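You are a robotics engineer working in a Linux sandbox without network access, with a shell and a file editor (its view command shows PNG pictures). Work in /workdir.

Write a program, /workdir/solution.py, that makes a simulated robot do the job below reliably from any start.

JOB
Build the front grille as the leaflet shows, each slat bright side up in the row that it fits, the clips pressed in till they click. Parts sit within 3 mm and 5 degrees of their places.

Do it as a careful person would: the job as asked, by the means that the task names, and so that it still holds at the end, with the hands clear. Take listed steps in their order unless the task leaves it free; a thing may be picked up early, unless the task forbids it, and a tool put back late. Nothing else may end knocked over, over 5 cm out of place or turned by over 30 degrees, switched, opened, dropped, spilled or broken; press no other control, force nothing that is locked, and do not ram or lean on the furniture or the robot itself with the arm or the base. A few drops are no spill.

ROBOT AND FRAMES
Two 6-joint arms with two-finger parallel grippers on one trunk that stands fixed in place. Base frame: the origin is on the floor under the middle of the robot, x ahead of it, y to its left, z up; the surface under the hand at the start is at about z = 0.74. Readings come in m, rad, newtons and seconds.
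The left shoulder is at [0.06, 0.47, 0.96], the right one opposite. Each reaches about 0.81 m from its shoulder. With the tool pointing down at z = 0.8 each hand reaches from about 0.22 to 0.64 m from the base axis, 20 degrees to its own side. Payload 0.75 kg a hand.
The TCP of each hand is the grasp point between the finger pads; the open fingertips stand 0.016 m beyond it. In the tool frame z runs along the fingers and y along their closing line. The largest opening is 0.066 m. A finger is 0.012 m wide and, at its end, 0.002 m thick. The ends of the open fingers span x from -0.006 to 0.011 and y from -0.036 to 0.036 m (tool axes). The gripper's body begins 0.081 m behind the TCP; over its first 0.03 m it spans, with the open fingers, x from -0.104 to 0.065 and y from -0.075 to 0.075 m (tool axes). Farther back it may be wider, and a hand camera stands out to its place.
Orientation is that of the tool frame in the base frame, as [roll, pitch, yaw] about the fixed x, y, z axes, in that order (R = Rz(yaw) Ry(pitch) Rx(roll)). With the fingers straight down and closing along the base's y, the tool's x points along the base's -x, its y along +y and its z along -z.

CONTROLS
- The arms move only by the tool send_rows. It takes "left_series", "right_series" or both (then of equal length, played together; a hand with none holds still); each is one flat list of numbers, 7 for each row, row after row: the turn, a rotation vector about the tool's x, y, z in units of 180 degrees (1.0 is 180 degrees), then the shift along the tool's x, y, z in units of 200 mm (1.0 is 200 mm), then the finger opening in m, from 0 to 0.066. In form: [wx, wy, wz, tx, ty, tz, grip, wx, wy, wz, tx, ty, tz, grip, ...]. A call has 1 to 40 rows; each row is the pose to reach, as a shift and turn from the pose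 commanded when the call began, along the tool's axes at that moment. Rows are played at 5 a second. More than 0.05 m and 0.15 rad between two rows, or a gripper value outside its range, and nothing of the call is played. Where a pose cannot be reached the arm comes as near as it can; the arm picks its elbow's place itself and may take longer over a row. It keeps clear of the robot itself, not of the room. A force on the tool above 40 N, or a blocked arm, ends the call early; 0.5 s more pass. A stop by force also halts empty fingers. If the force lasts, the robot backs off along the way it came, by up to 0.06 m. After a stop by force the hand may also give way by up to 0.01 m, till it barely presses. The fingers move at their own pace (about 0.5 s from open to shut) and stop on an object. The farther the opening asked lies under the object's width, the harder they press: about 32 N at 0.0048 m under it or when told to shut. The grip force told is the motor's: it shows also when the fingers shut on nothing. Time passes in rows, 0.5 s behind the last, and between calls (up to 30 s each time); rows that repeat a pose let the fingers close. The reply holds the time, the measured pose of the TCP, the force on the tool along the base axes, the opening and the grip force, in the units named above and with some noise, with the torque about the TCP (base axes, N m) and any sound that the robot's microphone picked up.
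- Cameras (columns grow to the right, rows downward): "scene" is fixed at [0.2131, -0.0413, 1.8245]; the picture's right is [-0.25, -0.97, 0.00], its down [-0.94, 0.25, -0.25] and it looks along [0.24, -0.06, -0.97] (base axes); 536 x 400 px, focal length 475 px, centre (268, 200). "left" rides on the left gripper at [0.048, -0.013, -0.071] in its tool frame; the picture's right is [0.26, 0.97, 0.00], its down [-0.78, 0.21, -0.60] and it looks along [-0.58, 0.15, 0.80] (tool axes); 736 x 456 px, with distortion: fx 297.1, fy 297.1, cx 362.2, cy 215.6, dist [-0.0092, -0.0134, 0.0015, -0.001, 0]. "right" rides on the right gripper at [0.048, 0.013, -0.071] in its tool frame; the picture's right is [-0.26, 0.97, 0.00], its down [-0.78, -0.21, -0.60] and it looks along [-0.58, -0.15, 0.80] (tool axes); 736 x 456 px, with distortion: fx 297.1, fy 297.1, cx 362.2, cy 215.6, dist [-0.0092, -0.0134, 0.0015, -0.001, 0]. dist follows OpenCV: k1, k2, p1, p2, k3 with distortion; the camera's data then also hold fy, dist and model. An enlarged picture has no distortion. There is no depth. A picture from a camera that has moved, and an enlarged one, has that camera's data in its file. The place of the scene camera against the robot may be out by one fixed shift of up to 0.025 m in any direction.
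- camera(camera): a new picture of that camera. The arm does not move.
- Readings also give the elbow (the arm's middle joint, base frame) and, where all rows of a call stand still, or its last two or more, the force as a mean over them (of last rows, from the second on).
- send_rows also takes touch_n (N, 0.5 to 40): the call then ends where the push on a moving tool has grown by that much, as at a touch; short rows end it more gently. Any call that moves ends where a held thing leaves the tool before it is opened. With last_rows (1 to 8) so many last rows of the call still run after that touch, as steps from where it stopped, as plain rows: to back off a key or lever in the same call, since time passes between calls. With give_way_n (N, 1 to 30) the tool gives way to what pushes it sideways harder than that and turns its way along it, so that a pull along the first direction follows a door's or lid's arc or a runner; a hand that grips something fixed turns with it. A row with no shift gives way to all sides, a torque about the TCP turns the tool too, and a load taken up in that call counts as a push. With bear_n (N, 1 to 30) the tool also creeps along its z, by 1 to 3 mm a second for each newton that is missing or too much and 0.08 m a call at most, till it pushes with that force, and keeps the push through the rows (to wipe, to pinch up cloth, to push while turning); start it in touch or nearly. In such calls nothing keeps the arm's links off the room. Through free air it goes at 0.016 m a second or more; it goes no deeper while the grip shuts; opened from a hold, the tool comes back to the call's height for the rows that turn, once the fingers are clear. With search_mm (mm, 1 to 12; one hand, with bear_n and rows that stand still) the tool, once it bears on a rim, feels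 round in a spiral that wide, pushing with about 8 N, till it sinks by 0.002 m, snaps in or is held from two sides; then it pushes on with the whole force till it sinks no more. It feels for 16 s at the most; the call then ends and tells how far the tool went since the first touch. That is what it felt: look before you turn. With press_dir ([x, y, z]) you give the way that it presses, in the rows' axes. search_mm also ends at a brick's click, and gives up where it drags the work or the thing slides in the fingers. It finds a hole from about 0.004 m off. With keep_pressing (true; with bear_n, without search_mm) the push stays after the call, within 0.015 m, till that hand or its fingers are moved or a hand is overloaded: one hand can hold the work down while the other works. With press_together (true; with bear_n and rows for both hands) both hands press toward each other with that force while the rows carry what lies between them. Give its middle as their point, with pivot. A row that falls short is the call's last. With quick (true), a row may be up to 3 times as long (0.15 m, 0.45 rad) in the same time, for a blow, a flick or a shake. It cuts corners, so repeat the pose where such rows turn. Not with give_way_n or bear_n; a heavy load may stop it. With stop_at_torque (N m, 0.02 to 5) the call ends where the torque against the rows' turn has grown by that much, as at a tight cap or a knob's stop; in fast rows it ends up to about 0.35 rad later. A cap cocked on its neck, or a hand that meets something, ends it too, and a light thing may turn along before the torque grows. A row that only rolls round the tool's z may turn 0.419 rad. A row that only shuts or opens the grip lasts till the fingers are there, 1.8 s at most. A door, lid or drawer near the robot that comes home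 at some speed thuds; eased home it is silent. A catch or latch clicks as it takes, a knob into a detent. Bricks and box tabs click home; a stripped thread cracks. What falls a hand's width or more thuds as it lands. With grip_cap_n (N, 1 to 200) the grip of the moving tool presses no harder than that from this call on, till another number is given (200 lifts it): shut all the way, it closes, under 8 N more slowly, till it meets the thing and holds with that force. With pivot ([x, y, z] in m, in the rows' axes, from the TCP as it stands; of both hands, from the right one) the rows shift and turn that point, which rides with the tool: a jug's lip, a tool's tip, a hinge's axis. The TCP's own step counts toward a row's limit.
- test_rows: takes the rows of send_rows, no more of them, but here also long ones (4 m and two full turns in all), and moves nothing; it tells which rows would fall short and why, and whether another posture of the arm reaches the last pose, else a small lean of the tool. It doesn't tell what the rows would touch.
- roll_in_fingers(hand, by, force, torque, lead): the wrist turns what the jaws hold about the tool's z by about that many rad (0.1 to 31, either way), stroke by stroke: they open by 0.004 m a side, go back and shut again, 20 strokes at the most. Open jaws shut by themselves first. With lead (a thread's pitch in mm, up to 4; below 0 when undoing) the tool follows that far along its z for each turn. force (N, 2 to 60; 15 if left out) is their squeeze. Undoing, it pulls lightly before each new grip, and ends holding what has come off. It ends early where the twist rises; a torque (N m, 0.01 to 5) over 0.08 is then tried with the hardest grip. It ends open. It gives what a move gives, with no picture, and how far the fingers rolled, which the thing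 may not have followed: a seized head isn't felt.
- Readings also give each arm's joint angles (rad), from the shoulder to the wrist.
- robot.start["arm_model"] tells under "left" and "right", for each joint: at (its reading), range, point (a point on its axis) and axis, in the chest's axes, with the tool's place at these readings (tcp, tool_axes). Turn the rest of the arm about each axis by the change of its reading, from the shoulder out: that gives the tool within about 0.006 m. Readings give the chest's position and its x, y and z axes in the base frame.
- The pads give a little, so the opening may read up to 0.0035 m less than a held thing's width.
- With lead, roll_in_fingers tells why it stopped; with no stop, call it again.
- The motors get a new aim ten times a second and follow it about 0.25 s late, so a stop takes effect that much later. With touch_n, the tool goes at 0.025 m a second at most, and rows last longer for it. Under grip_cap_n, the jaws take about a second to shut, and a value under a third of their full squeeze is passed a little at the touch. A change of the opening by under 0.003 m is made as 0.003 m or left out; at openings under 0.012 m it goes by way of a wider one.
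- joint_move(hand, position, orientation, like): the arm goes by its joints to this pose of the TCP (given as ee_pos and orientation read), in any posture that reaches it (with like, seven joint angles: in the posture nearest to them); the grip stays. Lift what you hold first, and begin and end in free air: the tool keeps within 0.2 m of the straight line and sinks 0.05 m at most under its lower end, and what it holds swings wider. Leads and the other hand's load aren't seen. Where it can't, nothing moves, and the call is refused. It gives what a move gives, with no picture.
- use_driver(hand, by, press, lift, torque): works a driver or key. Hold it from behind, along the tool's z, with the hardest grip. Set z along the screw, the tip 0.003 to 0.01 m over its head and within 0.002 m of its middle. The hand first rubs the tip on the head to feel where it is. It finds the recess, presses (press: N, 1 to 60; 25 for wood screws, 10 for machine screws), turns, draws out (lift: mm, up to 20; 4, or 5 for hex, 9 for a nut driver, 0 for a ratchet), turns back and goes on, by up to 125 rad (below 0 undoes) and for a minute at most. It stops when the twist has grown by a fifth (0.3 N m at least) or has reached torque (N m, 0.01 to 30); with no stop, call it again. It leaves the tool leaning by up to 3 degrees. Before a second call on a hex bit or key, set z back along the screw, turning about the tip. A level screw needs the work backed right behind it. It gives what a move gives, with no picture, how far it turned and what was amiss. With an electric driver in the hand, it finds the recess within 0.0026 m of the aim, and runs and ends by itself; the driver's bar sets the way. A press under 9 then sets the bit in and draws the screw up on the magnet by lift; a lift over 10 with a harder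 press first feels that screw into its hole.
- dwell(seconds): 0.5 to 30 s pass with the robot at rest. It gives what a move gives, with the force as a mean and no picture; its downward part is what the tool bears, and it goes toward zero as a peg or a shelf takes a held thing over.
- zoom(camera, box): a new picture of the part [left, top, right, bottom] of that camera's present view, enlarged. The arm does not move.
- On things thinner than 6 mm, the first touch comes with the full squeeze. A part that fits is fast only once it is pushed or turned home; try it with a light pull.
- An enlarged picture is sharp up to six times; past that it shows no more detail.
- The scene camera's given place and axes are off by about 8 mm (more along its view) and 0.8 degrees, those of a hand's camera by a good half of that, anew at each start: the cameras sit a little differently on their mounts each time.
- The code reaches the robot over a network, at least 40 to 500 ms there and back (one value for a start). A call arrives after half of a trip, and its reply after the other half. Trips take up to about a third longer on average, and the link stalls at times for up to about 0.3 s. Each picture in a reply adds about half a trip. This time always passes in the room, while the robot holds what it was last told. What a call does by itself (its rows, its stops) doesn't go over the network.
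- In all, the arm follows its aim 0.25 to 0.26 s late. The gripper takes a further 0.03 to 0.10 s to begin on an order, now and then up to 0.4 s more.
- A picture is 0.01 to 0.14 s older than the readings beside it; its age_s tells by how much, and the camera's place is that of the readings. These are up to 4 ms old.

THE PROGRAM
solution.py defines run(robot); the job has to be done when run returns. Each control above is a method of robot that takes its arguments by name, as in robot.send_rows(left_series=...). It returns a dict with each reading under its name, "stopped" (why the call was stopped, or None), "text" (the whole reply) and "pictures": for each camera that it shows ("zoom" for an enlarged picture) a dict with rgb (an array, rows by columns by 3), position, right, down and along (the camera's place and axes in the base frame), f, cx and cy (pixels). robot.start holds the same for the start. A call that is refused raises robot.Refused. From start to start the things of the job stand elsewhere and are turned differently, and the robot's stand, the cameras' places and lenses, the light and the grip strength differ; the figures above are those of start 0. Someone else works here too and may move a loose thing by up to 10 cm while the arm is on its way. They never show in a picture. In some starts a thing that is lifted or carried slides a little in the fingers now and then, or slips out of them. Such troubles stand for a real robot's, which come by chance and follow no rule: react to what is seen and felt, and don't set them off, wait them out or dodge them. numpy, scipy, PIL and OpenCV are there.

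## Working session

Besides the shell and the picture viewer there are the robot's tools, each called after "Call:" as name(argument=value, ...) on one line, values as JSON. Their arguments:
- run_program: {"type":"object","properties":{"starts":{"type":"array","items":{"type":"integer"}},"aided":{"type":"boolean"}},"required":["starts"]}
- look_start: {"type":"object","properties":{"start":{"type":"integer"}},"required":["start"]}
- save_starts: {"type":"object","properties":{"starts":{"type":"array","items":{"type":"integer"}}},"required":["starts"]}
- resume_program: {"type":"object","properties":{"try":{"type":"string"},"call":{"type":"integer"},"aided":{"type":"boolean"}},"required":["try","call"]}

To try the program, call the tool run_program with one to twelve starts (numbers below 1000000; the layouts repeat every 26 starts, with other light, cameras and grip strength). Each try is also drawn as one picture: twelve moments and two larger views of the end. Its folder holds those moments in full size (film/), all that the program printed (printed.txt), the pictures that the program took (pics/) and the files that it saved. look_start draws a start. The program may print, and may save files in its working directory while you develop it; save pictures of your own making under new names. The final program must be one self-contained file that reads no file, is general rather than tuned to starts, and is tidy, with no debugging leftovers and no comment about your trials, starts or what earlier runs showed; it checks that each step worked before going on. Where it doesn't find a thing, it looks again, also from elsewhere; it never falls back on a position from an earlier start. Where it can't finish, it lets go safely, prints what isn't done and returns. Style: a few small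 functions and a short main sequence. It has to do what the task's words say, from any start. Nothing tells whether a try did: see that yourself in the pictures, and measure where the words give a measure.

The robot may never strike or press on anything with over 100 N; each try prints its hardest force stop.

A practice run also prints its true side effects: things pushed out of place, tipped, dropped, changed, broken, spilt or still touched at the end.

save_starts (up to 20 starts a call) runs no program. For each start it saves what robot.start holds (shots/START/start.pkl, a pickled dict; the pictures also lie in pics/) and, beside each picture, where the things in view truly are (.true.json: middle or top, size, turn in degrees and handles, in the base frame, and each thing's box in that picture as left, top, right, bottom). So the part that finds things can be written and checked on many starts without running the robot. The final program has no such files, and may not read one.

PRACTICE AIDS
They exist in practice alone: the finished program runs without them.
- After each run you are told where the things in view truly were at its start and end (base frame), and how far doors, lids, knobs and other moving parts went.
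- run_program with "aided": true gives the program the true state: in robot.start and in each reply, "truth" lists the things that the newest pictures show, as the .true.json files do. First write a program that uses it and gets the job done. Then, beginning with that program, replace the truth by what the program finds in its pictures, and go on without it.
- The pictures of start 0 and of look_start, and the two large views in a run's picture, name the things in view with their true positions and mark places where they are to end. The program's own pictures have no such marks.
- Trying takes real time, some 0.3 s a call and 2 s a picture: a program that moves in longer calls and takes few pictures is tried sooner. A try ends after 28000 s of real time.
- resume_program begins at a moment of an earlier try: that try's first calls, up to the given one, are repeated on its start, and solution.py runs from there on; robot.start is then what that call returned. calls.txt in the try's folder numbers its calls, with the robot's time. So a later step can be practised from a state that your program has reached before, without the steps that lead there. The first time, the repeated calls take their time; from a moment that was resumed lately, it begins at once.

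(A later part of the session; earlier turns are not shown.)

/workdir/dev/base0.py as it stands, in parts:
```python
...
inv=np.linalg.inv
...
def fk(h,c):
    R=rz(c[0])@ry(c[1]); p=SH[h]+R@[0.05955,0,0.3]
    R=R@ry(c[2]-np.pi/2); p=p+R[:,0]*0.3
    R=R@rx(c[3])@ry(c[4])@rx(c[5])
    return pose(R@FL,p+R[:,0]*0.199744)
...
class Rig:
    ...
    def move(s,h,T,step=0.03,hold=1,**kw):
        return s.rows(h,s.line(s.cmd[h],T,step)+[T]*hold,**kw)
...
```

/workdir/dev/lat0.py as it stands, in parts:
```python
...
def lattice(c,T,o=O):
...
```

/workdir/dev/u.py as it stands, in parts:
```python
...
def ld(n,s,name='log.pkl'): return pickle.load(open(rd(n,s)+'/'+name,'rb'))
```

View /workdir/tmp/a.png

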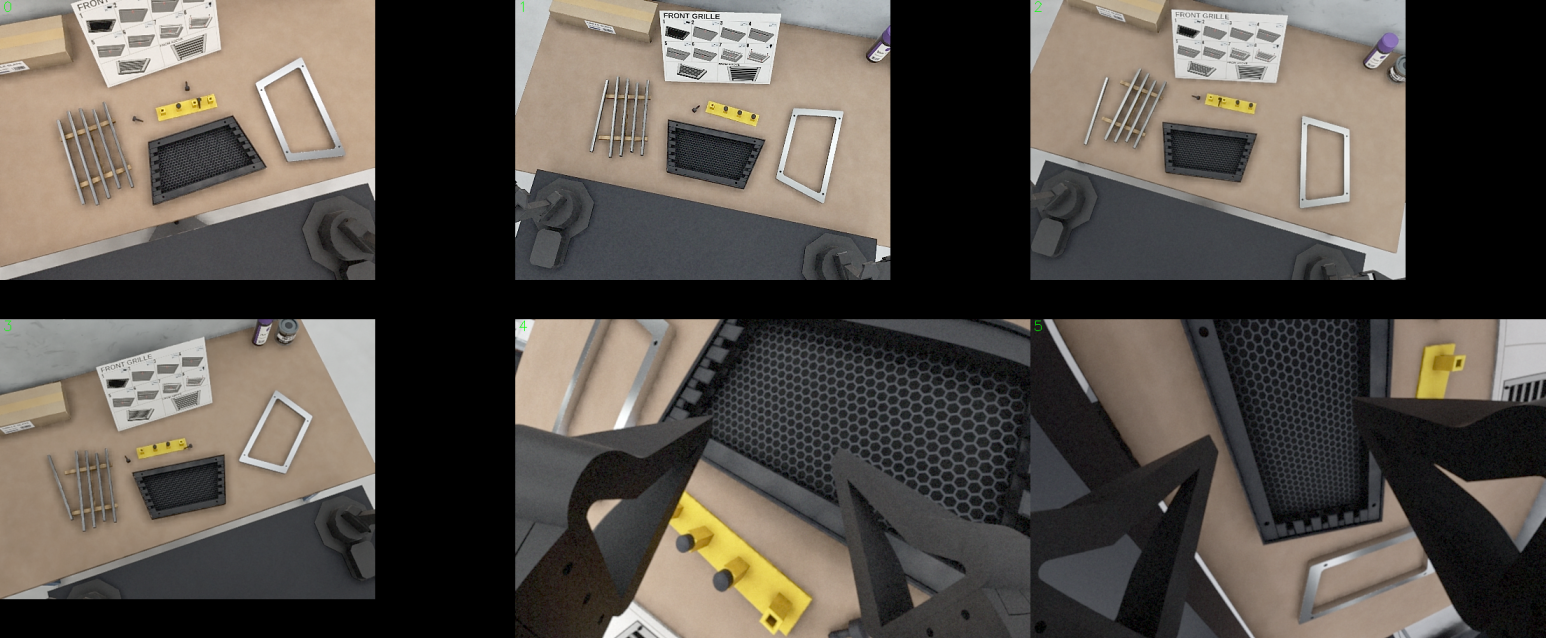

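```bash
mkdir -p /workdir/src; cd /workdir/src; cat > a_geometry.py <<'EOF'
"""Builds the front grille: five slats, the surround and four push clips.

The arms calibrate themselves on the frame's honeycomb. Parts are found with the scene
camera, measured with the hand cameras, and looked at again after every step.
Poses are 4x4 matrices; lengths are in metres.
"""
import itertools

import cv2
import numpy as np
from numpy.linalg import inv, norm
from scipy.optimize import least_squares
from scipy.spatial import cKDTree
from scipy.spatial.transform import Rotation

TABLE = 0.74
X, Y, Z = np.eye(3)


class Trouble(Exception):
    """A step did not go as planned."""


# ---------------------------------------------------------------- geometry

def pose(position=(0, 0, 0), turn=(0, 0, 0)):
    T = np.eye(4)
    T[:3, :3] = cv2.Rodrigues(np.array(turn, float))[0]
    T[:3, 3] = position
    return T


def turned(axis, degrees):
    return pose(turn=np.multiply(axis, np.radians(degrees)))


def turn_of(T):
    return cv2.Rodrigues(np.ascontiguousarray(T[:3, :3]))[0].ravel()


def apply(T, points):
    return np.asarray(points) @ T[:3, :3].T + T[:3, 3]


def stepped(T, step):
    """T shifted by step[:3] and turned about its own origin by step[3:], in world axes."""
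    return pose(T[:3, 3] + step[:3], step[3:]) @ pose(-T[:3, 3]) @ T


def step_to(A, B):
    return np.r_[B[:3, 3] - A[:3, 3], turn_of(B @ inv(A))]


def raised(T, height):
    return pose(height * Z) @ T


def unit(vector):
    return vector / norm(vector, axis=-1, keepdims=True)


def box(low, high, T=np.eye(4)):
    """An obstacle: the way into its own axes and its half sizes."""
    return inv(T @ pose(np.add(low, high) / 2)), np.subtract(high, low) / 2


def clearance(points, boxes):
    least = np.inf
    for inward, half in boxes:
        least = min(least, (np.abs(apply(inward, points)) - half).max(axis=1).min())
    return least


def prism(corners, low, high):
    return np.array([[x, y, z] for z in (low, high) for x, y in corners])


def rectangle(half_x, half_y):
    return np.array([[1, 1], [-1, 1], [-1, -1], [1, -1]]) * [half_x, half_y]


def circle(radius, count=16):
    angles = np.arange(count) * 2 * np.pi / count
    return radius * np.c_[np.cos(angles), np.sin(angles)]


def along(starts, ends, spacing):
    """Evenly spaced points on segments, and each point's direction."""
    points, ways = [], []
    for a, b in zip(starts, ends):
        count = max(1, round(norm(b - a) / spacing))
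        points.append(a + np.outer((np.arange(count) + 0.5) / count, b - a))
        ways.append(np.tile(unit(b - a), (count, 1)))
    return np.vstack(points), np.vstack(ways)


EOF
cat > b_view.py <<'EOF'
# ---------------------------------------------------------------- pictures

def camera_pose(picture):
    u, _, v = np.linalg.svd(np.c_[picture["right"], picture["down"], picture["along"]])
    T = pose(picture["position"])
    T[:3, :3] = u @ v
    return T


class View:
    """A picture with the corrected pose of its camera."""

    def __init__(self, picture, T):
        self.T, self.f = T, picture["f"]
        self.centre = np.array([picture["cx"], picture["cy"]]) - 0.5
        self.dist = picture.get("dist", np.zeros(5))
        self.rgb = cv2.GaussianBlur(picture["rgb"].astype(np.float32), (0, 0), 0.6)
        self.light = self.rgb.mean(axis=2)

    def project(self, points):
        x, y, z = np.moveaxis(apply(inv(self.T), points), -1, 0)
        z = np.maximum(z, 1e-6)
        x, y = x / z, y / z
        k1, k2, p1, p2, _ = self.dist
        r2 = np.minimum(x * x + y * y, 3)
        k = 1 + k1 * r2 + k2 * r2 * r2
        bent = [x * k + 2 * p1 * x * y + p2 * (r2 + 2 * x * x),
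                y * k + 2 * p2 * x * y + p1 * (r2 + 2 * y * y)]
        return np.stack(bent, axis=-1) * self.f + self.centre

    def sample(self, image, pixels):
        """The image at a two-dimensional array of pixels; NaN outside the picture."""
        pixels = np.clip(pixels, -9, 9999).astype(np.float32)
        return cv2.remap(image, pixels, None, cv2.INTER_LINEAR, borderValue=(np.nan,) * 3)


def grid(low, high, height, cell):
    xs, ys = np.meshgrid(np.arange(low[0], high[0], cell), np.arange(low[1], high[1], cell))
    return np.dstack([xs, ys, np.full(xs.shape, height)])


def silhouette(view, T, solids):
    """The outlines of convex solids as segments that have the outside on their left."""
    starts, ends = [], []
    for corners in solids:
        seen = apply(inv(view.T) @ T, corners)
        flat = (seen[:, :2] / np.maximum(seen[:, 2:], 0.005)).astype(np.float32)
        hull = cv2.convexHull(flat, returnPoints=False).ravel()
        starts += list(corners[hull])
        ends += list(corners[np.roll(hull, -1)])
    return starts, ends


def find_edges(view, image, points, ways, reach):
    """Where the image rises most steeply outward, near each point of an outline."""
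    pixels = view.project(points)
    ahead = unit(view.project(points + 1e-4 * ways) - pixels + 1e-9)
    outward = ahead[:, ::-1] * [1, -1]
    offsets = np.arange(-reach - 1, reach + 1.1, 0.5)
    lines = pixels[:, None] + offsets[:, None] * outward[:, None]
    profile = sum(view.sample(image, lines + k * ahead[:, None]) for k in (-1, 0, 1)) / 3
    rise = np.nan_to_num(profile[:, 4:] - profile[:, :-4])
    peak = np.clip(rise.argmax(axis=1), 1, rise.shape[1] - 2)
    before, best, after = (rise[np.arange(len(peak)), peak + k] for k in (-1, 0, 1))
    fine = np.clip(0.25 * (after - before) / np.maximum(2 * best - before - after, 1e-6), -0.5, 0.5)
    return pixels + (offsets[peak + 2] + fine)[:, None] * outward, outward, best


EOF
cat > c_arm.py <<'EOF'
# ---------------------------------------------------------------- arms

UPPER_ARM, FOREARM, HAND = np.array([0.05955, 0, 0.3]), 0.3, 0.199744
LOW = np.array([-2.0, -1.7, 0.08, -2.9, 0.25, -2.95])
HIGH = np.array([2.0, 1.2, 3.0, 2.9, 2.1, 2.95])
DOWN = turned(Y, 180)
OPEN = 0.066


def forward(shoulder, q):
    T = pose(shoulder, q[0] * Z) @ pose(turn=q[1] * Y) @ pose(UPPER_ARM, (q[2] - np.pi / 2) * Y)
    T = T @ pose(FOREARM * X, q[3] * X) @ pose(turn=q[4] * Y) @ pose(turn=q[5] * X)
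    return T @ pose(HAND * X, np.pi / 2 * Y)


def inverse(shoulder, T):
    """Joint angles with the elbow up and the wrist bent down; None if out of reach."""
    x, y, z = T[:3, 3] - HAND * T[:3, 2] - shoulder
    upper, span, kink = norm(UPPER_ARM), norm([x, y, z]), np.arctan2(UPPER_ARM[0], UPPER_ARM[2])
    if not 0.1 < span < upper + FOREARM - 1e-5:
        return None
    lift = np.arccos((upper ** 2 + span ** 2 - FOREARM ** 2) / (2 * upper * span))
    bend = np.arccos((upper ** 2 + FOREARM ** 2 - span ** 2) / (2 * upper * FOREARM))
    q = [np.arctan2(y, x), np.arctan2(np.hypot(x, y), z) - lift - kink, np.pi - bend + kink]
    M = pose(turn=(np.pi / 2 - q[1] - q[2]) * Y) @ pose(turn=-q[0] * Z) @ T
    wrist = [np.arctan2(M[1, 2], -M[2, 2]), np.arccos(M[0, 2]), np.arctan2(M[0, 1], -M[0, 0])]
    return np.array(q + wrist)


class Arm:
    """One arm. Poses are true ones; joint angles are those that the motors read."""

    def __init__(self, robot, side):
        self.robot, self.side = robot, side
        self.shoulder = np.array([0.06, 0.47 if side == "left" else -0.47, 0.96])
        self.base, self.offsets = np.eye(4), np.zeros(6)
        self.take(robot.start)
        self.given_mount = inv(self.read) @ camera_pose(robot.start["pictures"][side])
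        self.mount = self.given_mount
        self.grip, self.load = OPEN, None
        self.way, self.error = np.zeros(6), np.zeros(6)
        self.aim = self.goal = None

    def take(self, reply):
        self.reply = reply
        turn = Rotation.from_euler("xyz", reply[self.side + "_orientation"]).as_rotvec()
        self.read = pose(reply[self.side + "_ee_pos"], turn)
        self.q = inverse(self.shoulder, self.read)
        self.width = reply[self.side + "_grip_width"]

    def tool(self, q=None):
        return self.base @ forward(self.shoulder, (self.q if q is None else q) + self.offsets)

    def solve(self, T):
        q = inverse(self.shoulder, inv(self.base) @ T)
        if q is None:
            return None
        q = q - self.offsets
        return q if (q > LOW).all() and (q < HIGH).all() and q[2] > 0.42 else None

    def command(self, q):
        """The pose to command so that sag and friction leave the joints at q."""
        reach = norm((forward(self.shoulder, q)[:3, 3] - self.shoulder)[:2])
        sag = np.array([0, 0.038, 0.019, 0, 0.004, 0]) * reach
        friction = np.array([0.005, 0.026 * reach, 0.007, 0.002, 0.003, 0.004])
        return forward(self.shoulder, q - sag + friction * self.way - self.error)

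    def jump(self, q):
        """Goes to q by the joints, which also makes the commanded pose known."""
        self.way, self.error = np.zeros(6), np.zeros(6)
        aim, mirror = self.command(q), -1 if self.side == "left" else 1
        self.take(self.robot.joint_move(
            hand=self.side, position=aim[:3, 3].tolist(),
            orientation=Rotation.from_matrix(aim[:3, :3]).as_euler("xyz").tolist(),
            like=(np.insert(q, 2, 0) * [mirror, 1, 1, 1, mirror, 1, mirror]).tolist()))
        self.aim, self.goal, self.lost = aim, q, False

    def send(self, aims, **options):
        """Plays commanded poses; tells whether all of them were played."""
        rows, last = [], self.aim
        for aim in aims:
            step = step_to(last, aim)
            count = int(max(norm(step[:3]) / 0.048, norm(step[3:]) / 0.145)) + 1
            rows += [stepped(last, step * (k + 1) / count) for k in range(count)]
            last = aim
        for first in range(0, len(rows), 40):
            moves = [inv(self.aim) @ row for row in rows[first:first + 40]]
            series = [[*turn_of(move) / np.pi, *move[:3, 3] / 0.2, self.grip] for move in moves]
            self.take(self.robot.send_rows(**{self.side + "_series": np.ravel(series).tolist()},
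                                           **options))
            self.aim = self.aim @ moves[-1]
            if self.reply["stopped"]:
                self.aim, self.goal, self.lost = self.command(self.q), self.q, True
                return False
        return True

    def follow(self, path, **options):
        aims = []
        for q in path:
            self.way = np.clip(self.way + (q - self.goal) / 0.002, -1, 1)
            self.goal = q
            aims.append(self.command(q))
        return self.send(aims + aims[-1:], **options)

    def swing(self, a, b, pace=0.04):
        """Rows of joint angles from a to b that start and end gently."""
        probes = [self.tool(a + (b - a) * t) for t in np.linspace(0, 1, 9)]
        steps = np.array([step_to(A, B) for A, B in zip(probes, probes[1:])])
        size = np.maximum(norm(steps[:, :3], axis=1), 0.3 * norm(steps[:, 3:], axis=1)).max()
        count = int(8 * size / pace) + 1
        shares = np.cumsum([0.5] + [1] * (count - 1) + [0.5]) / count
        return [a + (b - a) * share for share in shares]

    def line(self, A, B, pace):
        """Rows of joint angles for a straight move; None if part of it is out of reach."""
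        step = step_to(A, B)
        count = int(max(norm(step[:3]), 0.2 * norm(step[3:])) / pace) + 1
        path = [self.solve(stepped(A, step * (k + 1) / count)) for k in range(count)]
        return None if any(q is None for q in path) else path

    def slide(self, T, pace=0.006, **options):
        path = self.line(self.tool(self.goal), T, pace)
        if path is None:
            raise Trouble("a straight move is out of reach")
        return self.follow(path, **options)

    def settle(self, T, onward, tolerance=0.0007):
        """Comes to rest at T with each joint's friction taken up toward the pose onward."""
        q, beyond = self.solve(T), self.solve(onward)
        if q is None or beyond is None:
            raise Trouble("a pose is out of reach")
        run_up = np.sign(beyond - q) * [0.010, 0.016, 0.012, 0.012, 0.012, 0.016]
        for attempt in range(7):
            self.follow([q - run_up * share for share in (1, 1, 0.7, 0.4, 0.15, 0)])
            miss = step_to(self.tool(), T)
            self.error += (self.q - q) * (1 if attempt == 0 else 0.5)
            if norm(miss[:2]) + 0.1 * abs(miss[5]) < tolerance * (1 + attempt / 6) and abs(miss[2]) < 2 * tolerance:
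                break
        return attempt, miss

    def set_grip(self, width, **options):
        self.grip = width
        return self.send([self.aim] * 2, **options)

    def look(self, window=None):
        if window is None:
            picture = self.robot.camera(camera=self.side)["pictures"][self.side]
        else:
            picture = self.robot.zoom(camera=self.side, box=list(window))["pictures"]["zoom"]
        q = inverse(self.shoulder, camera_pose(picture) @ inv(self.given_mount))
        view = View(picture, self.tool(q) @ self.mount)
        view.q, view.width = q, self.width
        return view


EOF
python3 - <<'EOF'
exec(open('/workdir/src/a_geometry.py').read()+open('/workdir/src/b_view.py').read()+open('/workdir/src/c_arm.py').read())
import sys; sys.path.insert(0,'/workdir/dev')
import base0
s=np.array([0.06,0.47,0.96]); q=np.array([0.3,0.2,1.3,0.4,1.0,-2.5])
print(abs(forward(s,q)-base0.fk('left',q)).max(), inverse(s,forward(s,q)))
import timeit; T=forward(s,q)
print(timeit.timeit(lambda:forward(s,q),number=1000),timeit.timeit(lambda:inverse(s,T),number=1000))
for c in (0.3,0.42,0.5): print(c,norm((forward(s,[0,0.5,c,0,1,0])@pose(-HAND*Z))[:3,3]-s))
print(cv2.convexHull(np.float32([[0,0],[0,1],[1,1],[1,0]])).reshape(-1,2))
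EOF
```

```text
1.1102230246251565e-16 [ 0.3  0.2  1.3  0.4  1.  -2.5]
0.05842492600004334 0.03044398799966075
0.3 0.6050336416486433
0.42 0.6020560544866516
0.5 0.5988663775289069
[[1. 0.]
 [1. 1.]
 [0. 1.]
 [0. 0.]]
```

```bash
cd /workdir/src; sed -i 's/LOW = np.array(\[-2.0, -1.7, 0.08,/LOW = np.array([-2.0, -1.7, 0.5,/; s/ and q\[2\] > 0.42 else None/ else None/' c_arm.py
cat >> b_view.py <<'EOF'
def fit_outline(T, views, outline, image_of, spread, reaches, spacing=0.004):
    """Refines the pose T until outline(view, T) lies on the edges in the pictures.

    spread is the uncertainty of T in its own axes. Returns the pose and the share of the
    visible outline that is borne out.
    """
    step, spread = np.zeros(6), np.asarray(spread, float) + 1e-9
    images = [image_of(view) for view in views]

    def at(step):
        return T @ pose(step[:3] * spread[:3], step[3:] * spread[3:])

    def misses(step):
        return np.concatenate([((view.project(apply(at(step), points)) - found) * outward).sum(axis=1)
                               for view, points, found, outward in matches])

    for reach in reaches:
        matches, visible, now = [], 0, at(step)
        for view, image in zip(views, images):
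            points, ways = along(*outline(view, now), spacing)
            seen = np.isfinite(view.sample(image, view.project(apply(now, points))[None])[0])
            found, outward, rise = find_edges(view, image, apply(now, points), ways @ now[:3, :3].T, reach)
            good = seen & (rise > max(4, 0.35 * np.percentile(rise, 90)))
            matches.append((view, points[good], found[good], outward[good]))
            visible += seen.sum()
        step = least_squares(lambda s: np.r_[misses(s), s], step, loss="cauchy",
                             f_scale=max(0.7, reach / 5)).x
    return at(step), (np.abs(misses(step)) < 1.2).sum() / max(visible, 12)


def best_match(top, cell, corner, polygons, yaws=range(0, 360, 4), margin=0.012):
    """Where a flat shape stands out most from its surroundings in a map seen from above."""
    radius = int((max(norm(p, axis=1).max() for p in polygons) + margin) / cell) + 2
    best = -np.inf, None
    for yaw in yaws:
        T, shape = turned(Z, yaw), np.zeros((2 * radius + 1,) * 2, np.uint8)
        cv2.fillPoly(shape, [np.int32(16 * (p @ T[:2, :2].T / cell + radius)) for p in polygons], 1, shift=4)
        rim = cv2.dilate(shape, np.ones((2 * int(margin / cell) + 1,) * 2)) - shape
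        score = cv2.filter2D(top, -1, shape / shape.sum() - rim / rim.sum(), borderType=cv2.BORDER_CONSTANT)
        row, column = np.unravel_index(score.argmax(), score.shape)
        if score[row, column] > best[0]:
            best = score[row, column], pose([corner[0] + column * cell, corner[1] + row * cell, TABLE]) @ T
    return best


EOF
cat > d_calibrate.py <<'EOF'
# ---------------------------------------------------------------- calibration

AREA = np.array([[0.2, -0.8], [0.8, 0.8]])
FRAME_OUTLINE = np.array([[191.5, 99.5], [-191.5, 99.5], [-148, -99.5], [148, -99.5]]) / 1000
FRAME_HEIGHT, FLOOR = 0.029, 0.004
CELL = np.array([0.009715, 0.00865])
FIRST_CELL = -CELL / [2, 3]
GAZE = pose(turn=-0.26 * Y)


def spot_frame(views):
    """The frame's rough pose: the dark trapezium."""
    points = grid(*AREA, TABLE + FRAME_HEIGHT / 2, 0.004)
    tops = np.array([view.sample(view.light, view.project(points)) for view in views])
    dark = np.clip(2 - tops / (0.35 * np.nanpercentile(tops, 75)), 0, 1)
    top = np.nansum(dark, axis=0) / np.maximum(np.isfinite(dark).sum(axis=0), 1)
    return best_match(top, 0.004, AREA[0], [FRAME_OUTLINE], range(0, 360, 3))


def nearest_cell(points):
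    """The honeycomb's lattice vectors nearest to the given ones."""
    row = np.round(points[..., 1] / CELL[1])
    column = np.round(points[..., 0] / CELL[0] - row / 2) + row / 2
    return np.stack([column, row], axis=-1) * CELL


def find_cells(view, frame, threshold):
    """The middles of the honeycomb's cells in the frame's axes, as the view's pose has them."""
    pixel, half, corner = 0.0005, 12, np.array([-0.2, -0.12])
    patch = grid([-half * pixel] * 2, [(half + 0.5) * pixel] * 2, 0, pixel)[..., :2]
    sides = np.abs((patch - nearest_cell(patch)) @ circle(1, 6).T).max(axis=2)
    cell = cv2.GaussianBlur(np.float32(np.clip((sides - 0.0039) / pixel, 0, 1)), (0, 0), 1.2)
    floor = view.sample(np.log(view.light + 8), view.project(apply(frame, grid(corner, -corner, FLOOR, pixel))))
    score = cv2.matchTemplate(cv2.GaussianBlur(np.nan_to_num(floor), (0, 0), 0.7), cell, cv2.TM_CCOEFF_NORMED)
    peaks = (score == cv2.dilate(score, np.ones((11, 11)))) & (score > threshold) & (score < 0.999)
    v, u = np.array(np.nonzero(peaks[1:-1, 1:-1])) + 1
    before, after = np.c_[score[v, u - 1], score[v - 1, u]], np.c_[score[v, u + 1], score[v + 1, u]]
    fine = 0.5 * (after - before) / (2 * score[v, u, None] - before - after + 1e-9)
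    return corner + (np.c_[u, v] + fine + half) * pixel


def link_cells(cells):
    """The largest patch of neighbouring cells, and where each lies in an exact lattice."""
    steps = nearest_cell(circle(CELL[0], 6))
    gaps, neighbours = cKDTree(cells).query(cells[:, None] + steps)
    best, left = {}, set(range(len(cells)))
    while len(left) > len(best):
        queue = [left.pop()]
        patch = {queue[0]: np.zeros(2)}
        for i in queue:
            for step, gap, j in zip(steps, gaps[i], neighbours[i]):
                if gap < 0.0022 and j in left:
                    left.remove(j)
                    queue.append(j)
                    patch[j] = patch[i] + step
        best = max(best, patch, key=len)
    seen, exact = cells[list(best)], np.array(list(best.values()))
    return seen, exact + nearest_cell((seen - exact).mean(axis=0) - FIRST_CELL) + FIRST_CELL


def aim_by_honeycomb(view, frame):
    """Corrects the view's pose, up to whole cells; tells whether that worked."""
    def on_floor(cells):
        return apply(frame, np.insert(cells, 2, FLOOR, axis=1))

    def misses(step):
        view.T = stepped(start, step)
        return (view.project(on_floor(exact)) - pixels).ravel()

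    for threshold in (0.45, 0.65, 0.7):
        cells = find_cells(view, frame, threshold)
        if len(cells) < 50:
            return False
        seen, exact = link_cells(cells)
        start, pixels = view.T, view.project(on_floor(seen))
        step = least_squares(misses, np.zeros(6), loss="soft_l1", f_scale=0.3, x_scale=0.01).x
        miss = np.median(np.abs(misses(step)))
    return len(seen) >= 50 and miss < 0.15


def fit_arm(arm, views, mount, mount_spread, level_weight):
    """Fits the joint offsets, the base and the camera's mount to the measured camera poses."""
    spread = np.r_[[0.1] * 6, 0.03, 0.03, 0.01, 0.02, 0.02, 0.04, mount_spread]
    weights = np.r_[level_weight, level_weight, 1, 0.25, 0.25, 0.25] / 0.0002

    def misses(x):
        offsets, base, step = (x * spread).reshape(3, 6)
        arm.offsets, arm.mount = offsets, stepped(mount, step)
        arm.base = stepped(pose(arm.shoulder), base) @ pose(-arm.shoulder)
        return np.array([step_to(arm.tool(view.q) @ arm.mount, view.T) * weights for view in views])

    x = least_squares(lambda x: np.r_[misses(x).ravel(), x], np.zeros(18), loss="soft_l1", f_scale=2).x
    return np.abs(misses(x)).max(axis=1)


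def finger_edges(view, _):
    """The straight edges of both fingertips that the hand's camera sees against the table."""
    corners = np.array([[7.5, 0, 15.7], [-1.5, 0, 15.7], [-17.8, 4.5, -30], [13.5, 13.25, -10], [8.3, 2.1, 15.7]])
    a = corners / 1000 + (view.width / 2 - 0.0001) * Y
    b = a * [1, -1, 1]
    return [*a[[0, 1, 3]], *b[[1, 2, 4]]], [*a[[1, 2, 4]], *b[[0, 1, 3]]]


def viewpoints(arm, frame, count, rng):
    """Well spread arm postures from which the hand's camera sees the honeycomb."""
    postures = []
    for _ in range(1500):
        tilt, spin = rng.uniform(-0.65, 0.65, 2), rng.uniform(-np.pi, np.pi)
        middle = apply(frame, [rng.uniform(-0.05, 0.05), 0, 0])
        gaze = pose(middle, [*tilt, 0]) @ pose(rng.uniform(0.2, 0.28) * Z, spin * Z) @ DOWN
        T = gaze @ inv(GAZE) @ pose(-arm.mount[:3, 3])
        q = arm.solve(T)
        if q is not None and norm(tilt) < 0.65 and abs(q[5]) < 2.4 and T[0, 3] < 0.55 and T[2, 3] > TABLE + 0.11:
            postures.append(q)
    if len(postures) < count:
        raise Trouble(f"the {arm.side} hand cannot look at the frame")
    postures = np.array(postures)
    scaled = postures / postures.std(axis=0)
    chosen = [0]
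    while len(chosen) < count:
        chosen.append(cKDTree(scaled[chosen]).query(scaled)[0].argmax())
    return sorted(postures[chosen], key=lambda q: q[5])


def calibrate(arm, frame, rng):
    """Makes the arm's true pose known against the frame."""
    views = []
    for q in viewpoints(arm, frame, 11, rng):
        arm.follow(arm.swing(arm.goal, q) + [q])
        view = arm.look()
        if aim_by_honeycomb(view, frame):
            views.append(view)
    loose = [0.02] * 3 + [0.02] * 3
    fit_arm(arm, views, arm.given_mount, loose, 0)
    measured = [view.T for view in views]
    for view in views:
        view.T = arm.tool(view.q) @ arm.mount
    score, seen = spot_frame(views)
    seen[:3, :3] = frame[:3, :3]
    seen, share = fit_outline(seen, views, frame_edges, lambda v: v.light, [0.02, 0.02, 0, 0, 0, 0], (20, 8, 4))
    for view, T in zip(views, measured):
        miss = (inv(seen) @ view.T - inv(frame) @ T)[:2, 3]
        view.T = pose(frame[:3, :2] @ nearest_cell(miss)) @ T
    e1 = fit_arm(arm, views, arm.given_mount, loose, 1)
    m1 = arm.mount
    spot = pose([0.42, 1.3 * arm.shoulder[1], TABLE + 0.14]) @ DOWN
    arm.follow(arm.swing(arm.goal, arm.solve(spot)))
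    tips = []
    for width in (0.04, OPEN):
        arm.set_grip(width)
        tips.append(arm.look((184, 90, 552, 318)))
        tips[-1].T = arm.mount
    fingers, share2 = fit_outline(np.eye(4), tips, finger_edges, lambda v: v.light,
                                  [0.001] * 3 + [0.004, 0.004, 0.05], (20, 8, 3, 3), 0.001)
    e2 = fit_arm(arm, views, inv(fingers) @ arm.mount, [0.0003] * 3 + [0.001, 0.001, 0.0003], 1)
    print(arm.side, len(views), 'spot %.2f outline %.2f fingers %.2f' % (score, share, share2), e1.round(1), e2.round(1),
          (step_to(np.eye(4), fingers) * 1000).round(1), (step_to(m1, arm.mount) * 1000).round(1))
    return views + tips


def frame_edges(view, T):
    return silhouette(view, T, [prism(FRAME_OUTLINE, 0, FRAME_HEIGHT)])


EOF
cat > x_dev.py <<'EOF'
import pickle
np.set_printoptions(precision=4, suppress=True, linewidth=200)
class Tap:
    def __init__(s, robot): s.robot, s.start, s.log = robot, robot.start, []; s.Refused = robot.Refused; s.truth = robot.start.get('truth')
    def __getattr__(s, name):
        def call(**kw):
            r = getattr(s.robot, name)(**kw)
            s.log.append((name, kw, {k: v for k, v in r.items()}))
            if r.get('truth'): s.truth = r['truth']
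            return r
        return call
def tool(p, yaw=0, lean=0, leandir=0):
    a = np.radians(leandir)
    return pose(p, np.radians(lean) * np.array([np.sin(a), -np.cos(a), 0])) @ turned(Z, yaw) @ DOWN
def park(arm):
    s = np.sign(arm.shoulder[1]); return arm.solve(tool([0.2, s * 0.72, 1.1], s * 60))
def slim(v):
    d = dict(v.__dict__); d.pop('rgb'); d.pop('light'); return d
EOF
cat > x_survey.py <<'EOF'
def run(robot):
    robot = Tap(robot); rng = np.random.default_rng(0); out = {}
    arms = [Arm(robot, s) for s in ('left', 'right')]
    try:
        for a in arms: a.jump(park(a))
        p = robot.camera(camera='scene')['pictures']['scene']; scene = View(p, camera_pose(p)); out['truth'] = robot.truth; out['scene'] = p
        H, W = p['rgb'].shape[:2]
        out['tiles'] = [robot.zoom(camera='scene', box=[i * W // 2, j * H // 2, (i + 1) * W // 2, (j + 1) * H // 2])['pictures']['zoom'] for j in (0, 1) for i in (0, 1)]
        score, frame = spot_frame([scene]); out['frame'] = frame
        print('frame', round(score, 2), frame[:2, 3], np.degrees(turn_of(frame)[2]))
        c = scene.project(frame[:3, 3]); w = scene.f * 0.2 / norm(scene.T[:3, 3] - frame[:3, 3])
        out['framezoom'] = robot.zoom(camera='scene', box=[int(v) for v in (c[0] - w, c[1] - w * H / W, c[0] + w, c[1] + w * H / W)])['pictures']['zoom']
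        for a in arms:
            calibrate(a, frame, rng)
            out[a.side] = dict(base=a.base, offsets=a.offsets, mount=a.mount, given=a.given_mount)
            views = []
            for t in out['truth']:
                if not ('slat' in t['name'] and a.side == 'left' and 'rest' not in t['name'] and ('short ' in t['name'] or 'medium' in t['name']) or 'surround' in t['name'] and a.side == 'right' or 'clip' in t['name'] and (t['centre'][1] > -0.05) == (a.side == 'left') and 'stand' not in t['name'] and t['tilt']): continue
                c = apply(a.base, t['centre']); away = np.degrees(np.arctan2(*(c - a.shoulder)[1::-1]))
                for lean in range(0, 50, 5):
                    T = tool(c, away, lean, away) @ pose([-0.02, 0, -0.07] if 'clip' in t['name'] else [0, 0, -0.16]); q = a.solve(T)
                    if q is not None: break
                if q is None: continue
                a.follow(a.swing(a.goal, q) + [q]); v = a.look()
                views.append((t, robot.log[-1][2]['pictures'][a.side], slim(v)))
            out[a.side]['views'] = views
            T = tool([0.45, a.shoulder[1] * 0.3, 0.9], 20, 10, 0); a.follow(a.swing(a.goal, a.solve(T)))
            for k in range(2):
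                n, miss = a.settle(T, raised(T, -0.02)); a.slide(raised(T, -0.02), 0.005)
                print('settle', n, (miss * 1000).round(1), 'down', (step_to(a.tool(), raised(T, -0.02)) * 1000).round(1), (a.error * 1000).round(0))
            a.follow(a.swing(a.goal, park(a)))
    finally:
        pickle.dump(out, open('out.pkl', 'wb'))
EOF
cat a_*.py b_*.py c_*.py d_*.py x_dev.py x_survey.py > ../solution.py
cd ../dev; cat > t1.py <<'EOF'
import glob
for f in sorted(glob.glob('/workdir/src/[a-d]_*.py')): exec(open(f).read())
from u import ld
import time
for s in (0,9,10,15):
    L=ld(8,s); p=L[0]; t=time.time()
    sc,F=spot_frame([View(p,camera_pose(p))]); print(sc,F[:2,3],np.degrees(turn_of(F)[2]),L[5]['frame']['centre'],L[5]['frame']['yaw'],time.time()-t)
    ok=[]
    for p in L:
        if p['tag']=='r' and p['cam']=='left':
            v=View(p,camera_pose(p)); ok.append(int(aim_by_honeycomb(v,F)))
    print(ok,time.time()-t)
EOF
python3 t1.py
```

```text
0.7669693524165154 [ 0.408 -0.136] 92.99999999999999 [0.389, -0.15, 0.755] 94.0 0.353670597076416
[1, 1, 1, 1, 1, 1, 1, 1, 1, 1, 1, 1, 1, 1, 1, 1, 1, 1, 1, 1, 1, 1, 1, 1] 2.83817195892334
0.762376730675697 [ 0.38  -0.008] -90.00000000000001 [0.367, 0.008, 0.755] -91.0 0.3416450023651123
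[1, 1, 1, 1, 1, 1, 1, 1, 1, 1, 1, 1, 1, 1, 1, 1, 1, 1, 1, 1, 1, 1, 1, 1] 2.863805055618286
0.737885500442952 [0.384 0.048] -81.00000000000001 [0.385, 0.045, 0.755] -81.0 0.33741259574890137
[1, 1, 1, 1, 1, 1, 1, 1, 1, 1, 1, 1, 1, 1, 1, 1, 1, 1, 1, 1, 1, 1, 1, 1] 2.4501378536224365
0.7237716402133345 [0.404 0.064] -96.00000000000001 [0.398, 0.036, 0.755] -96.0 0.34293079376220703
[1, 1, 1, 1, 1, 1, 1, 1, 1, 1, 1, 1, 1, 1, 1, 1, 1, 1, 1, 1, 1, 1, 1, 1] 2.983663558959961
```

Call:
run_program(starts=[0,7,17,18], aided=true)

```text
start 0: the program crashed; ended at 143 s after 73 calls; force stops 0; side effects: none; picture: runs/013_start0/film.png
truly, at the start (base frame, m): grille frame middle [0.389, -0.15, 0.755], turned 94.0 degrees; shortest grille slat middle [0.495, 0.14, 0.76], turned 6.0 degrees; short grille slat middle [0.482, 0.259, 0.76], turned 6.0 degrees; medium grille slat middle [0.5, 0.1, 0.76], turned 6.0 degrees; long grille slat middle [0.491, 0.18, 0.76], turned 6.0 degrees; longest grille slat middle [0.486, 0.22, 0.76], turned 6.0 degrees; grille surround middle [0.455, -0.505, 0.747], turned -176.0 degrees; push clip middle [0.567, 0.02, 0.747], turned -119.0 degrees; push clip middle [0.57, -0.123, 0.766], turned -90.0 degrees; push clip middle [0.57, -0.195, 0.752], turned 171.0 degrees; push clip middle [0.646, -0.171, 0.747], turned -7.0 degrees; slat rest middle [0.491, 0.18, 0.746], turned 6.0 degrees; clip stand middle [0.57, -0.15, 0.757], turned -90.0 degrees
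truly, at the end (base frame, m): grille frame middle [0.392, -0.149, 0.755], turned 94.0 degrees; shortest grille slat middle [0.495, 0.14, 0.76], turned 6.0 degrees; short grille slat middle [0.482, 0.259, 0.76], turned 6.0 degrees; medium grille slat middle [0.5, 0.1, 0.76], turned 6.0 degrees; long grille slat middle [0.491, 0.18, 0.76], turned 6.0 degrees; longest grille slat middle [0.486, 0.22, 0.76], turned 6.0 degrees; grille surround middle [0.455, -0.505, 0.747], turned -176.0 degrees; push clip middle [0.567, 0.02, 0.747], turned -119.0 degrees; push clip middle [0.57, -0.123, 0.766], turned -90.0 degrees; push clip middle [0.57, -0.195, 0.752], turned 171.0 degrees; push clip middle [0.646, -0.171, 0.747], turned -7.0 degrees; clip stand middle [0.57, -0.15, 0.757], turned -90.0 degrees; slat rest middle [0.491, 0.18, 0.746], turned 6.0 degrees
frame 0.77 [ 0.408 -0.136] 92.99999999999999
left 11 spot 0.47 outline 0.64 fingers 0.15 [2.7 1.  1.4 1.2 1.1 1.8 1.2 2.4 1.3 1.7 0.9] [2.5 1.2 1.6 1.2 0.8 1.8 1.2 2.4 1.5 1.6 1.1] [ -1.4  -0.4   1.5   0.2   2.8 -10.5] [ 0.2  0.6 -0.4 -0.  -0.2 10.5]
settle 1 [ 0.2 -0.6  0.5 -3.5  3.2 -1. ] down [ 0.4  0.  -0.4 -0.7  1.1  3.6] [ 2.  0.  3. -3. -8. -0.]
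settle 1 [ 0.5 -0.1 -0.4 -0.4 -1.7  2.5] down [ 0.2  0.4 -0.1 -4.2  6.6 -1.7] [ 4.  2. -1. -6. -4.  4.]
Traceback (most recent call last):
  File "solution.py", line 560, in run
    calibrate(a, frame, rng)
    ~~~~~~~~~^^^^^^^^^^^^^^^
  File "solution.py", line 511, in calibrate
    arm.follow(arm.swing(arm.goal, arm.solve(spot)))
               ~~~~~~~~~^^^^^^^^^^^^^^^^^^^^^^^^^^^
  File "solution.py", line 316, in swing
    probes = [self.tool(a + (b - a) * t) for t in np.linspace(0, 1, 9)]
                             ~~^~~
TypeError: unsupported operand type(s) for -: 'NoneType' and 'float'

start 7: the program crashed; ended at 56 s after 31 calls; force stops 0; side effects: none; picture: runs/013_start7/film.png
truly, at the start (base frame, m): grille frame middle [0.445, -0.113, 0.755], turned -91.0 degrees; shortest grille slat middle [0.491, 0.236, 0.76], turned 11.0 degrees; short grille slat middle [0.449, 0.445, 0.755], turned -31.0 degrees; medium grille slat middle [0.499, 0.197, 0.76], turned 11.0 degrees; long grille slat middle [0.483, 0.275, 0.76], turned 11.0 degrees; longest grille slat middle [0.475, 0.315, 0.76], turned 11.0 degrees; grille surround middle [0.593, -0.46, 0.747], turned -170.0 degrees; push clip middle [0.618, 0.06, 0.747], turned -29.0 degrees; push clip middle [0.631, -0.098, 0.766], turned -75.0 degrees; push clip middle [0.645, -0.152, 0.766], turned -75.0 degrees; push clip middle [0.659, -0.205, 0.766], turned -75.0 degrees; slat rest middle [0.483, 0.275, 0.746], turned 11.0 degrees; clip stand middle [0.638, -0.125, 0.757], turned -75.0 degrees
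truly, at the end (base frame, m): grille frame middle [0.445, -0.113, 0.755], turned -91.0 degrees; shortest grille slat middle [0.491, 0.236, 0.76], turned 11.0 degrees; short grille slat middle [0.449, 0.445, 0.755], turned -31.0 degrees; medium grille slat middle [0.499, 0.197, 0.76], turned 11.0 degrees; long grille slat middle [0.483, 0.275, 0.76], turned 11.0 degrees; longest grille slat middle [0.475, 0.315, 0.76], turned 11.0 degrees; grille surround middle [0.593, -0.46, 0.747], turned -170.0 degrees; push clip middle [0.618, 0.06, 0.747], turned -29.0 degrees; push clip middle [0.631, -0.098, 0.766], turned -75.0 degrees; push clip middle [0.645, -0.152, 0.766], turned -75.0 degrees; push clip middle [0.659, -0.205, 0.766], turned -75.0 degrees; clip stand middle [0.638, -0.125, 0.757], turned -75.0 degrees; slat rest middle [0.483, 0.275, 0.746], turned 11.0 degrees; leaflet middle [0.847, -0.061, 0.873], turned -100.0 degrees
frame 0.65 [ 0.46  -0.124] -90.00000000000001
Traceback (most recent call last):
  File "solution.py", line 560, in run
    calibrate(a, frame, rng)
    ~~~~~~~~~^^^^^^^^^^^^^^^
  File "solution.py", line 511, in calibrate
    arm.follow(arm.swing(arm.goal, arm.solve(spot)))
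               ~~~~~~~~~^^^^^^^^^^^^^^^^^^^^^^^^^^^
  File "solution.py", line 316, in swing
    probes = [self.tool(a + (b - a) * t) for t in np.linspace(0, 1, 9)]
                             ~~^~~
TypeError: unsupported operand type(s) for -: 'NoneType' and 'float'

start 17: the program crashed; ended at 99 s after 55 calls; force stops 0; side effects: none; picture: runs/013_start17/film.png
truly, at the start (base frame, m): grille frame middle [0.454, -0.096, 0.755], turned -92.0 degrees; shortest grille slat middle [0.428, 0.221, 0.76], turned -14.0 degrees; short grille slat middle [0.484, 0.388, 0.745], turned -1.0 degrees; medium grille slat middle [0.418, 0.182, 0.76], turned -14.0 degrees; long grille slat middle [0.437, 0.26, 0.76], turned -14.0 degrees; longest grille slat middle [0.447, 0.299, 0.76], turned -14.0 degrees; grille surround middle [0.468, -0.546, 0.747], turned 101.0 degrees; push clip middle [0.644, 0.076, 0.747], turned 3.0 degrees; push clip middle [0.62, -0.098, 0.766], turned -96.0 degrees; push clip middle [0.615, -0.153, 0.766], turned -96.0 degrees; push clip middle [0.612, -0.236, 0.749], turned -9.0 degrees; slat rest middle [0.437, 0.26, 0.746], turned -14.0 degrees; clip stand middle [0.617, -0.126, 0.757], turned -96.0 degrees; leaflet middle [0.792, -0.129, 0.873], turned -92.0 degrees
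truly, at the end (base frame, m): grille frame middle [0.454, -0.096, 0.755], turned -92.0 degrees; shortest grille slat middle [0.428, 0.221, 0.76], turned -14.0 degrees; short grille slat middle [0.484, 0.388, 0.745], turned -1.0 degrees; medium grille slat middle [0.418, 0.182, 0.76], turned -14.0 degrees; long grille slat middle [0.437, 0.26, 0.76], turned -14.0 degrees; longest grille slat middle [0.447, 0.299, 0.76], turned -14.0 degrees; grille surround middle [0.468, -0.546, 0.747], turned 101.0 degrees; push clip middle [0.644, 0.076, 0.747], turned 3.0 degrees; push clip middle [0.62, -0.098, 0.766], turned -96.0 degrees; push clip middle [0.615, -0.153, 0.766], turned -96.0 degrees; push clip middle [0.612, -0.236, 0.749], turned -9.0 degrees; slat rest middle [0.437, 0.26, 0.746], turned -14.0 degrees
frame 0.6 [ 0.452 -0.116] -93.00000000000001
left 11 spot 0.43 outline 0.06 fingers 0.07 [1.6 1.1 1.  0.6 0.9 0.7 1.5 0.9 0.7 1.1 0.8] [1.7 1.1 1.  0.6 0.8 0.8 1.5 0.8 0.6 0.8 0.9] [-1.3  0.1  2.   0.3 -0.1 -9.8] [ 0.2  0.5 -0.3 -0.  -0.   9.8]
settle 3 [-0.5 -0.6 -1.3  1.3 -0.  -0.2] down [-0.2  0.5  0.4  2.4  0.5 -1.3] [ 2. -3.  3.  0. -4.  0.]
settle 6 [-0.6  0.2 -1.1 -4.7  3.3  2.9] down [ 0.4  0.5  0.1 -1.3  2.5  1.2] [ 1.  1.  1.  0. -3.  1.]
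Traceback (most recent call last):
  File "solution.py", line 577, in run
    a.follow(a.swing(a.goal, park(a)))
             ~~~~~~~^^^^^^^^^^^^^^^^^
  File "solution.py", line 316, in swing
    probes = [self.tool(a + (b - a) * t) for t in np.linspace(0, 1, 9)]
                             ~~^~~
TypeError: unsupported operand type(s) for -: 'NoneType' and 'float'

start 18: the program crashed; ended at 55 s after 30 calls; force stops 0; side effects: none; picture: runs/013_start18/film.png
truly, at the start (base frame, m): grille frame middle [0.398, 0.045, 0.755], turned -88.0 degrees; shortest grille slat middle [0.433, 0.332, 0.76], turned 7.0 degrees; short grille slat middle [0.418, 0.451, 0.76], turned 7.0 degrees; medium grille slat middle [0.531, 0.276, 0.745], turned -175.0 degrees; long grille slat middle [0.428, 0.372, 0.76], turned 7.0 degrees; longest grille slat middle [0.423, 0.411, 0.76], turned 7.0 degrees; grille surround middle [0.479, -0.412, 0.747], turned -10.0 degrees; push clip middle [0.572, 0.075, 0.752], turned -23.0 degrees; push clip middle [0.573, 0.038, 0.766], turned -78.0 degrees; push clip middle [0.585, 0.004, 0.752], turned -153.0 degrees; push clip middle [0.595, -0.07, 0.766], turned -78.0 degrees; slat rest middle [0.428, 0.372, 0.746], turned 7.0 degrees; clip stand middle [0.578, 0.011, 0.757], turned -78.0 degrees
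truly, at the end (base frame, m): grille frame middle [0.398, 0.045, 0.755], turned -88.0 degrees; shortest grille slat middle [0.433, 0.332, 0.76], turned 7.0 degrees; short grille slat middle [0.418, 0.451, 0.76], turned 7.0 degrees; medium grille slat middle [0.531, 0.276, 0.745], turned -175.0 degrees; long grille slat middle [0.428, 0.372, 0.76], turned 7.0 degrees; longest grille slat middle [0.423, 0.411, 0.76], turned 7.0 degrees; grille surround middle [0.479, -0.412, 0.747], turned -10.0 degrees; push clip middle [0.572, 0.075, 0.752], turned -23.0 degrees; push clip middle [0.573, 0.038, 0.766], turned -78.0 degrees; push clip middle [0.585, 0.004, 0.752], turned -153.0 degrees; push clip middle [0.595, -0.07, 0.766], turned -78.0 degrees; clip stand middle [0.578, 0.011, 0.757], turned -78.0 degrees; slat rest middle [0.428, 0.372, 0.746], turned 7.0 degrees; leaflet middle [0.763, 0.02, 0.873], turned -91.0 degrees
frame 0.66 [0.428 0.052] -90.00000000000001
Traceback (most recent call last):
  File "solution.py", line 560, in run
    calibrate(a, frame, rng)
    ~~~~~~~~~^^^^^^^^^^^^^^^
  File "solution.py", line 511, in calibrate
    arm.follow(arm.swing(arm.goal, arm.solve(spot)))
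               ~~~~~~~~~^^^^^^^^^^^^^^^^^^^^^^^^^^^
  File "solution.py", line 316, in swing
    probes = [self.tool(a + (b - a) * t) for t in np.linspace(0, 1, 9)]
                             ~~^~~
TypeError: unsupported operand type(s) for -: 'NoneType' and 'float'
```

```bash
cd /workdir; df -h . | tail -1; du -sh runs; ls runs/013_start0/pics | head -20; ls runs/013_start0/film; cat runs/013_start0/pics/$(ls runs/013_start0/pics | grep json | sed -n 12p) | head -c 900; head -12 runs/013_start0/calls.txt
```

```text
/dev/vda        252G  2.1G   80G   3% /
629M	runs
000_left.json
000_left.png
000_right.json
000_right.png
000_scene.json
000_scene.png
004_scene.json
004_scene.png
005_zoom.json
005_zoom.png
006_zoom.json
006_zoom.png
007_zoom.json
007_zoom.png
008_zoom.json
008_zoom.png
009_zoom.json
009_zoom.png
013_left.json
013_left.png
00_0s.png
01_6s.png
02_23s.png
03_36s.png
04_52s.png
05_69s.png
06_76s.png
07_87s.png
08_104s.png
09_119s.png
10_135s.png
11_143s.png
{"position": [0.2777, -0.0968, 0.9703], "right": [-0.8411, 0.3753, -0.3895], "down": [0.1329, 0.8412, 0.524], "along": [0.5243, 0.389, -0.7575], "f": 297.1, "cx": 362.2, "cy": 215.6, "fy": 297.1, "dist": [-0.0092, -0.0134, 0.0015, -0.001, 0], "model": "radial", "age_s": 0.05}1 3.1 s joint_move
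2 6.0 s joint_move
3 6.2 s camera
4 6.7 s zoom
5 7.1 s zoom
6 7.5 s zoom
7 8.0 s zoom
8 8.7 s zoom
9 17.7 s send_rows
10 18.7 s send_rows
11 18.9 s camera
12 23.0 s send_rows
```

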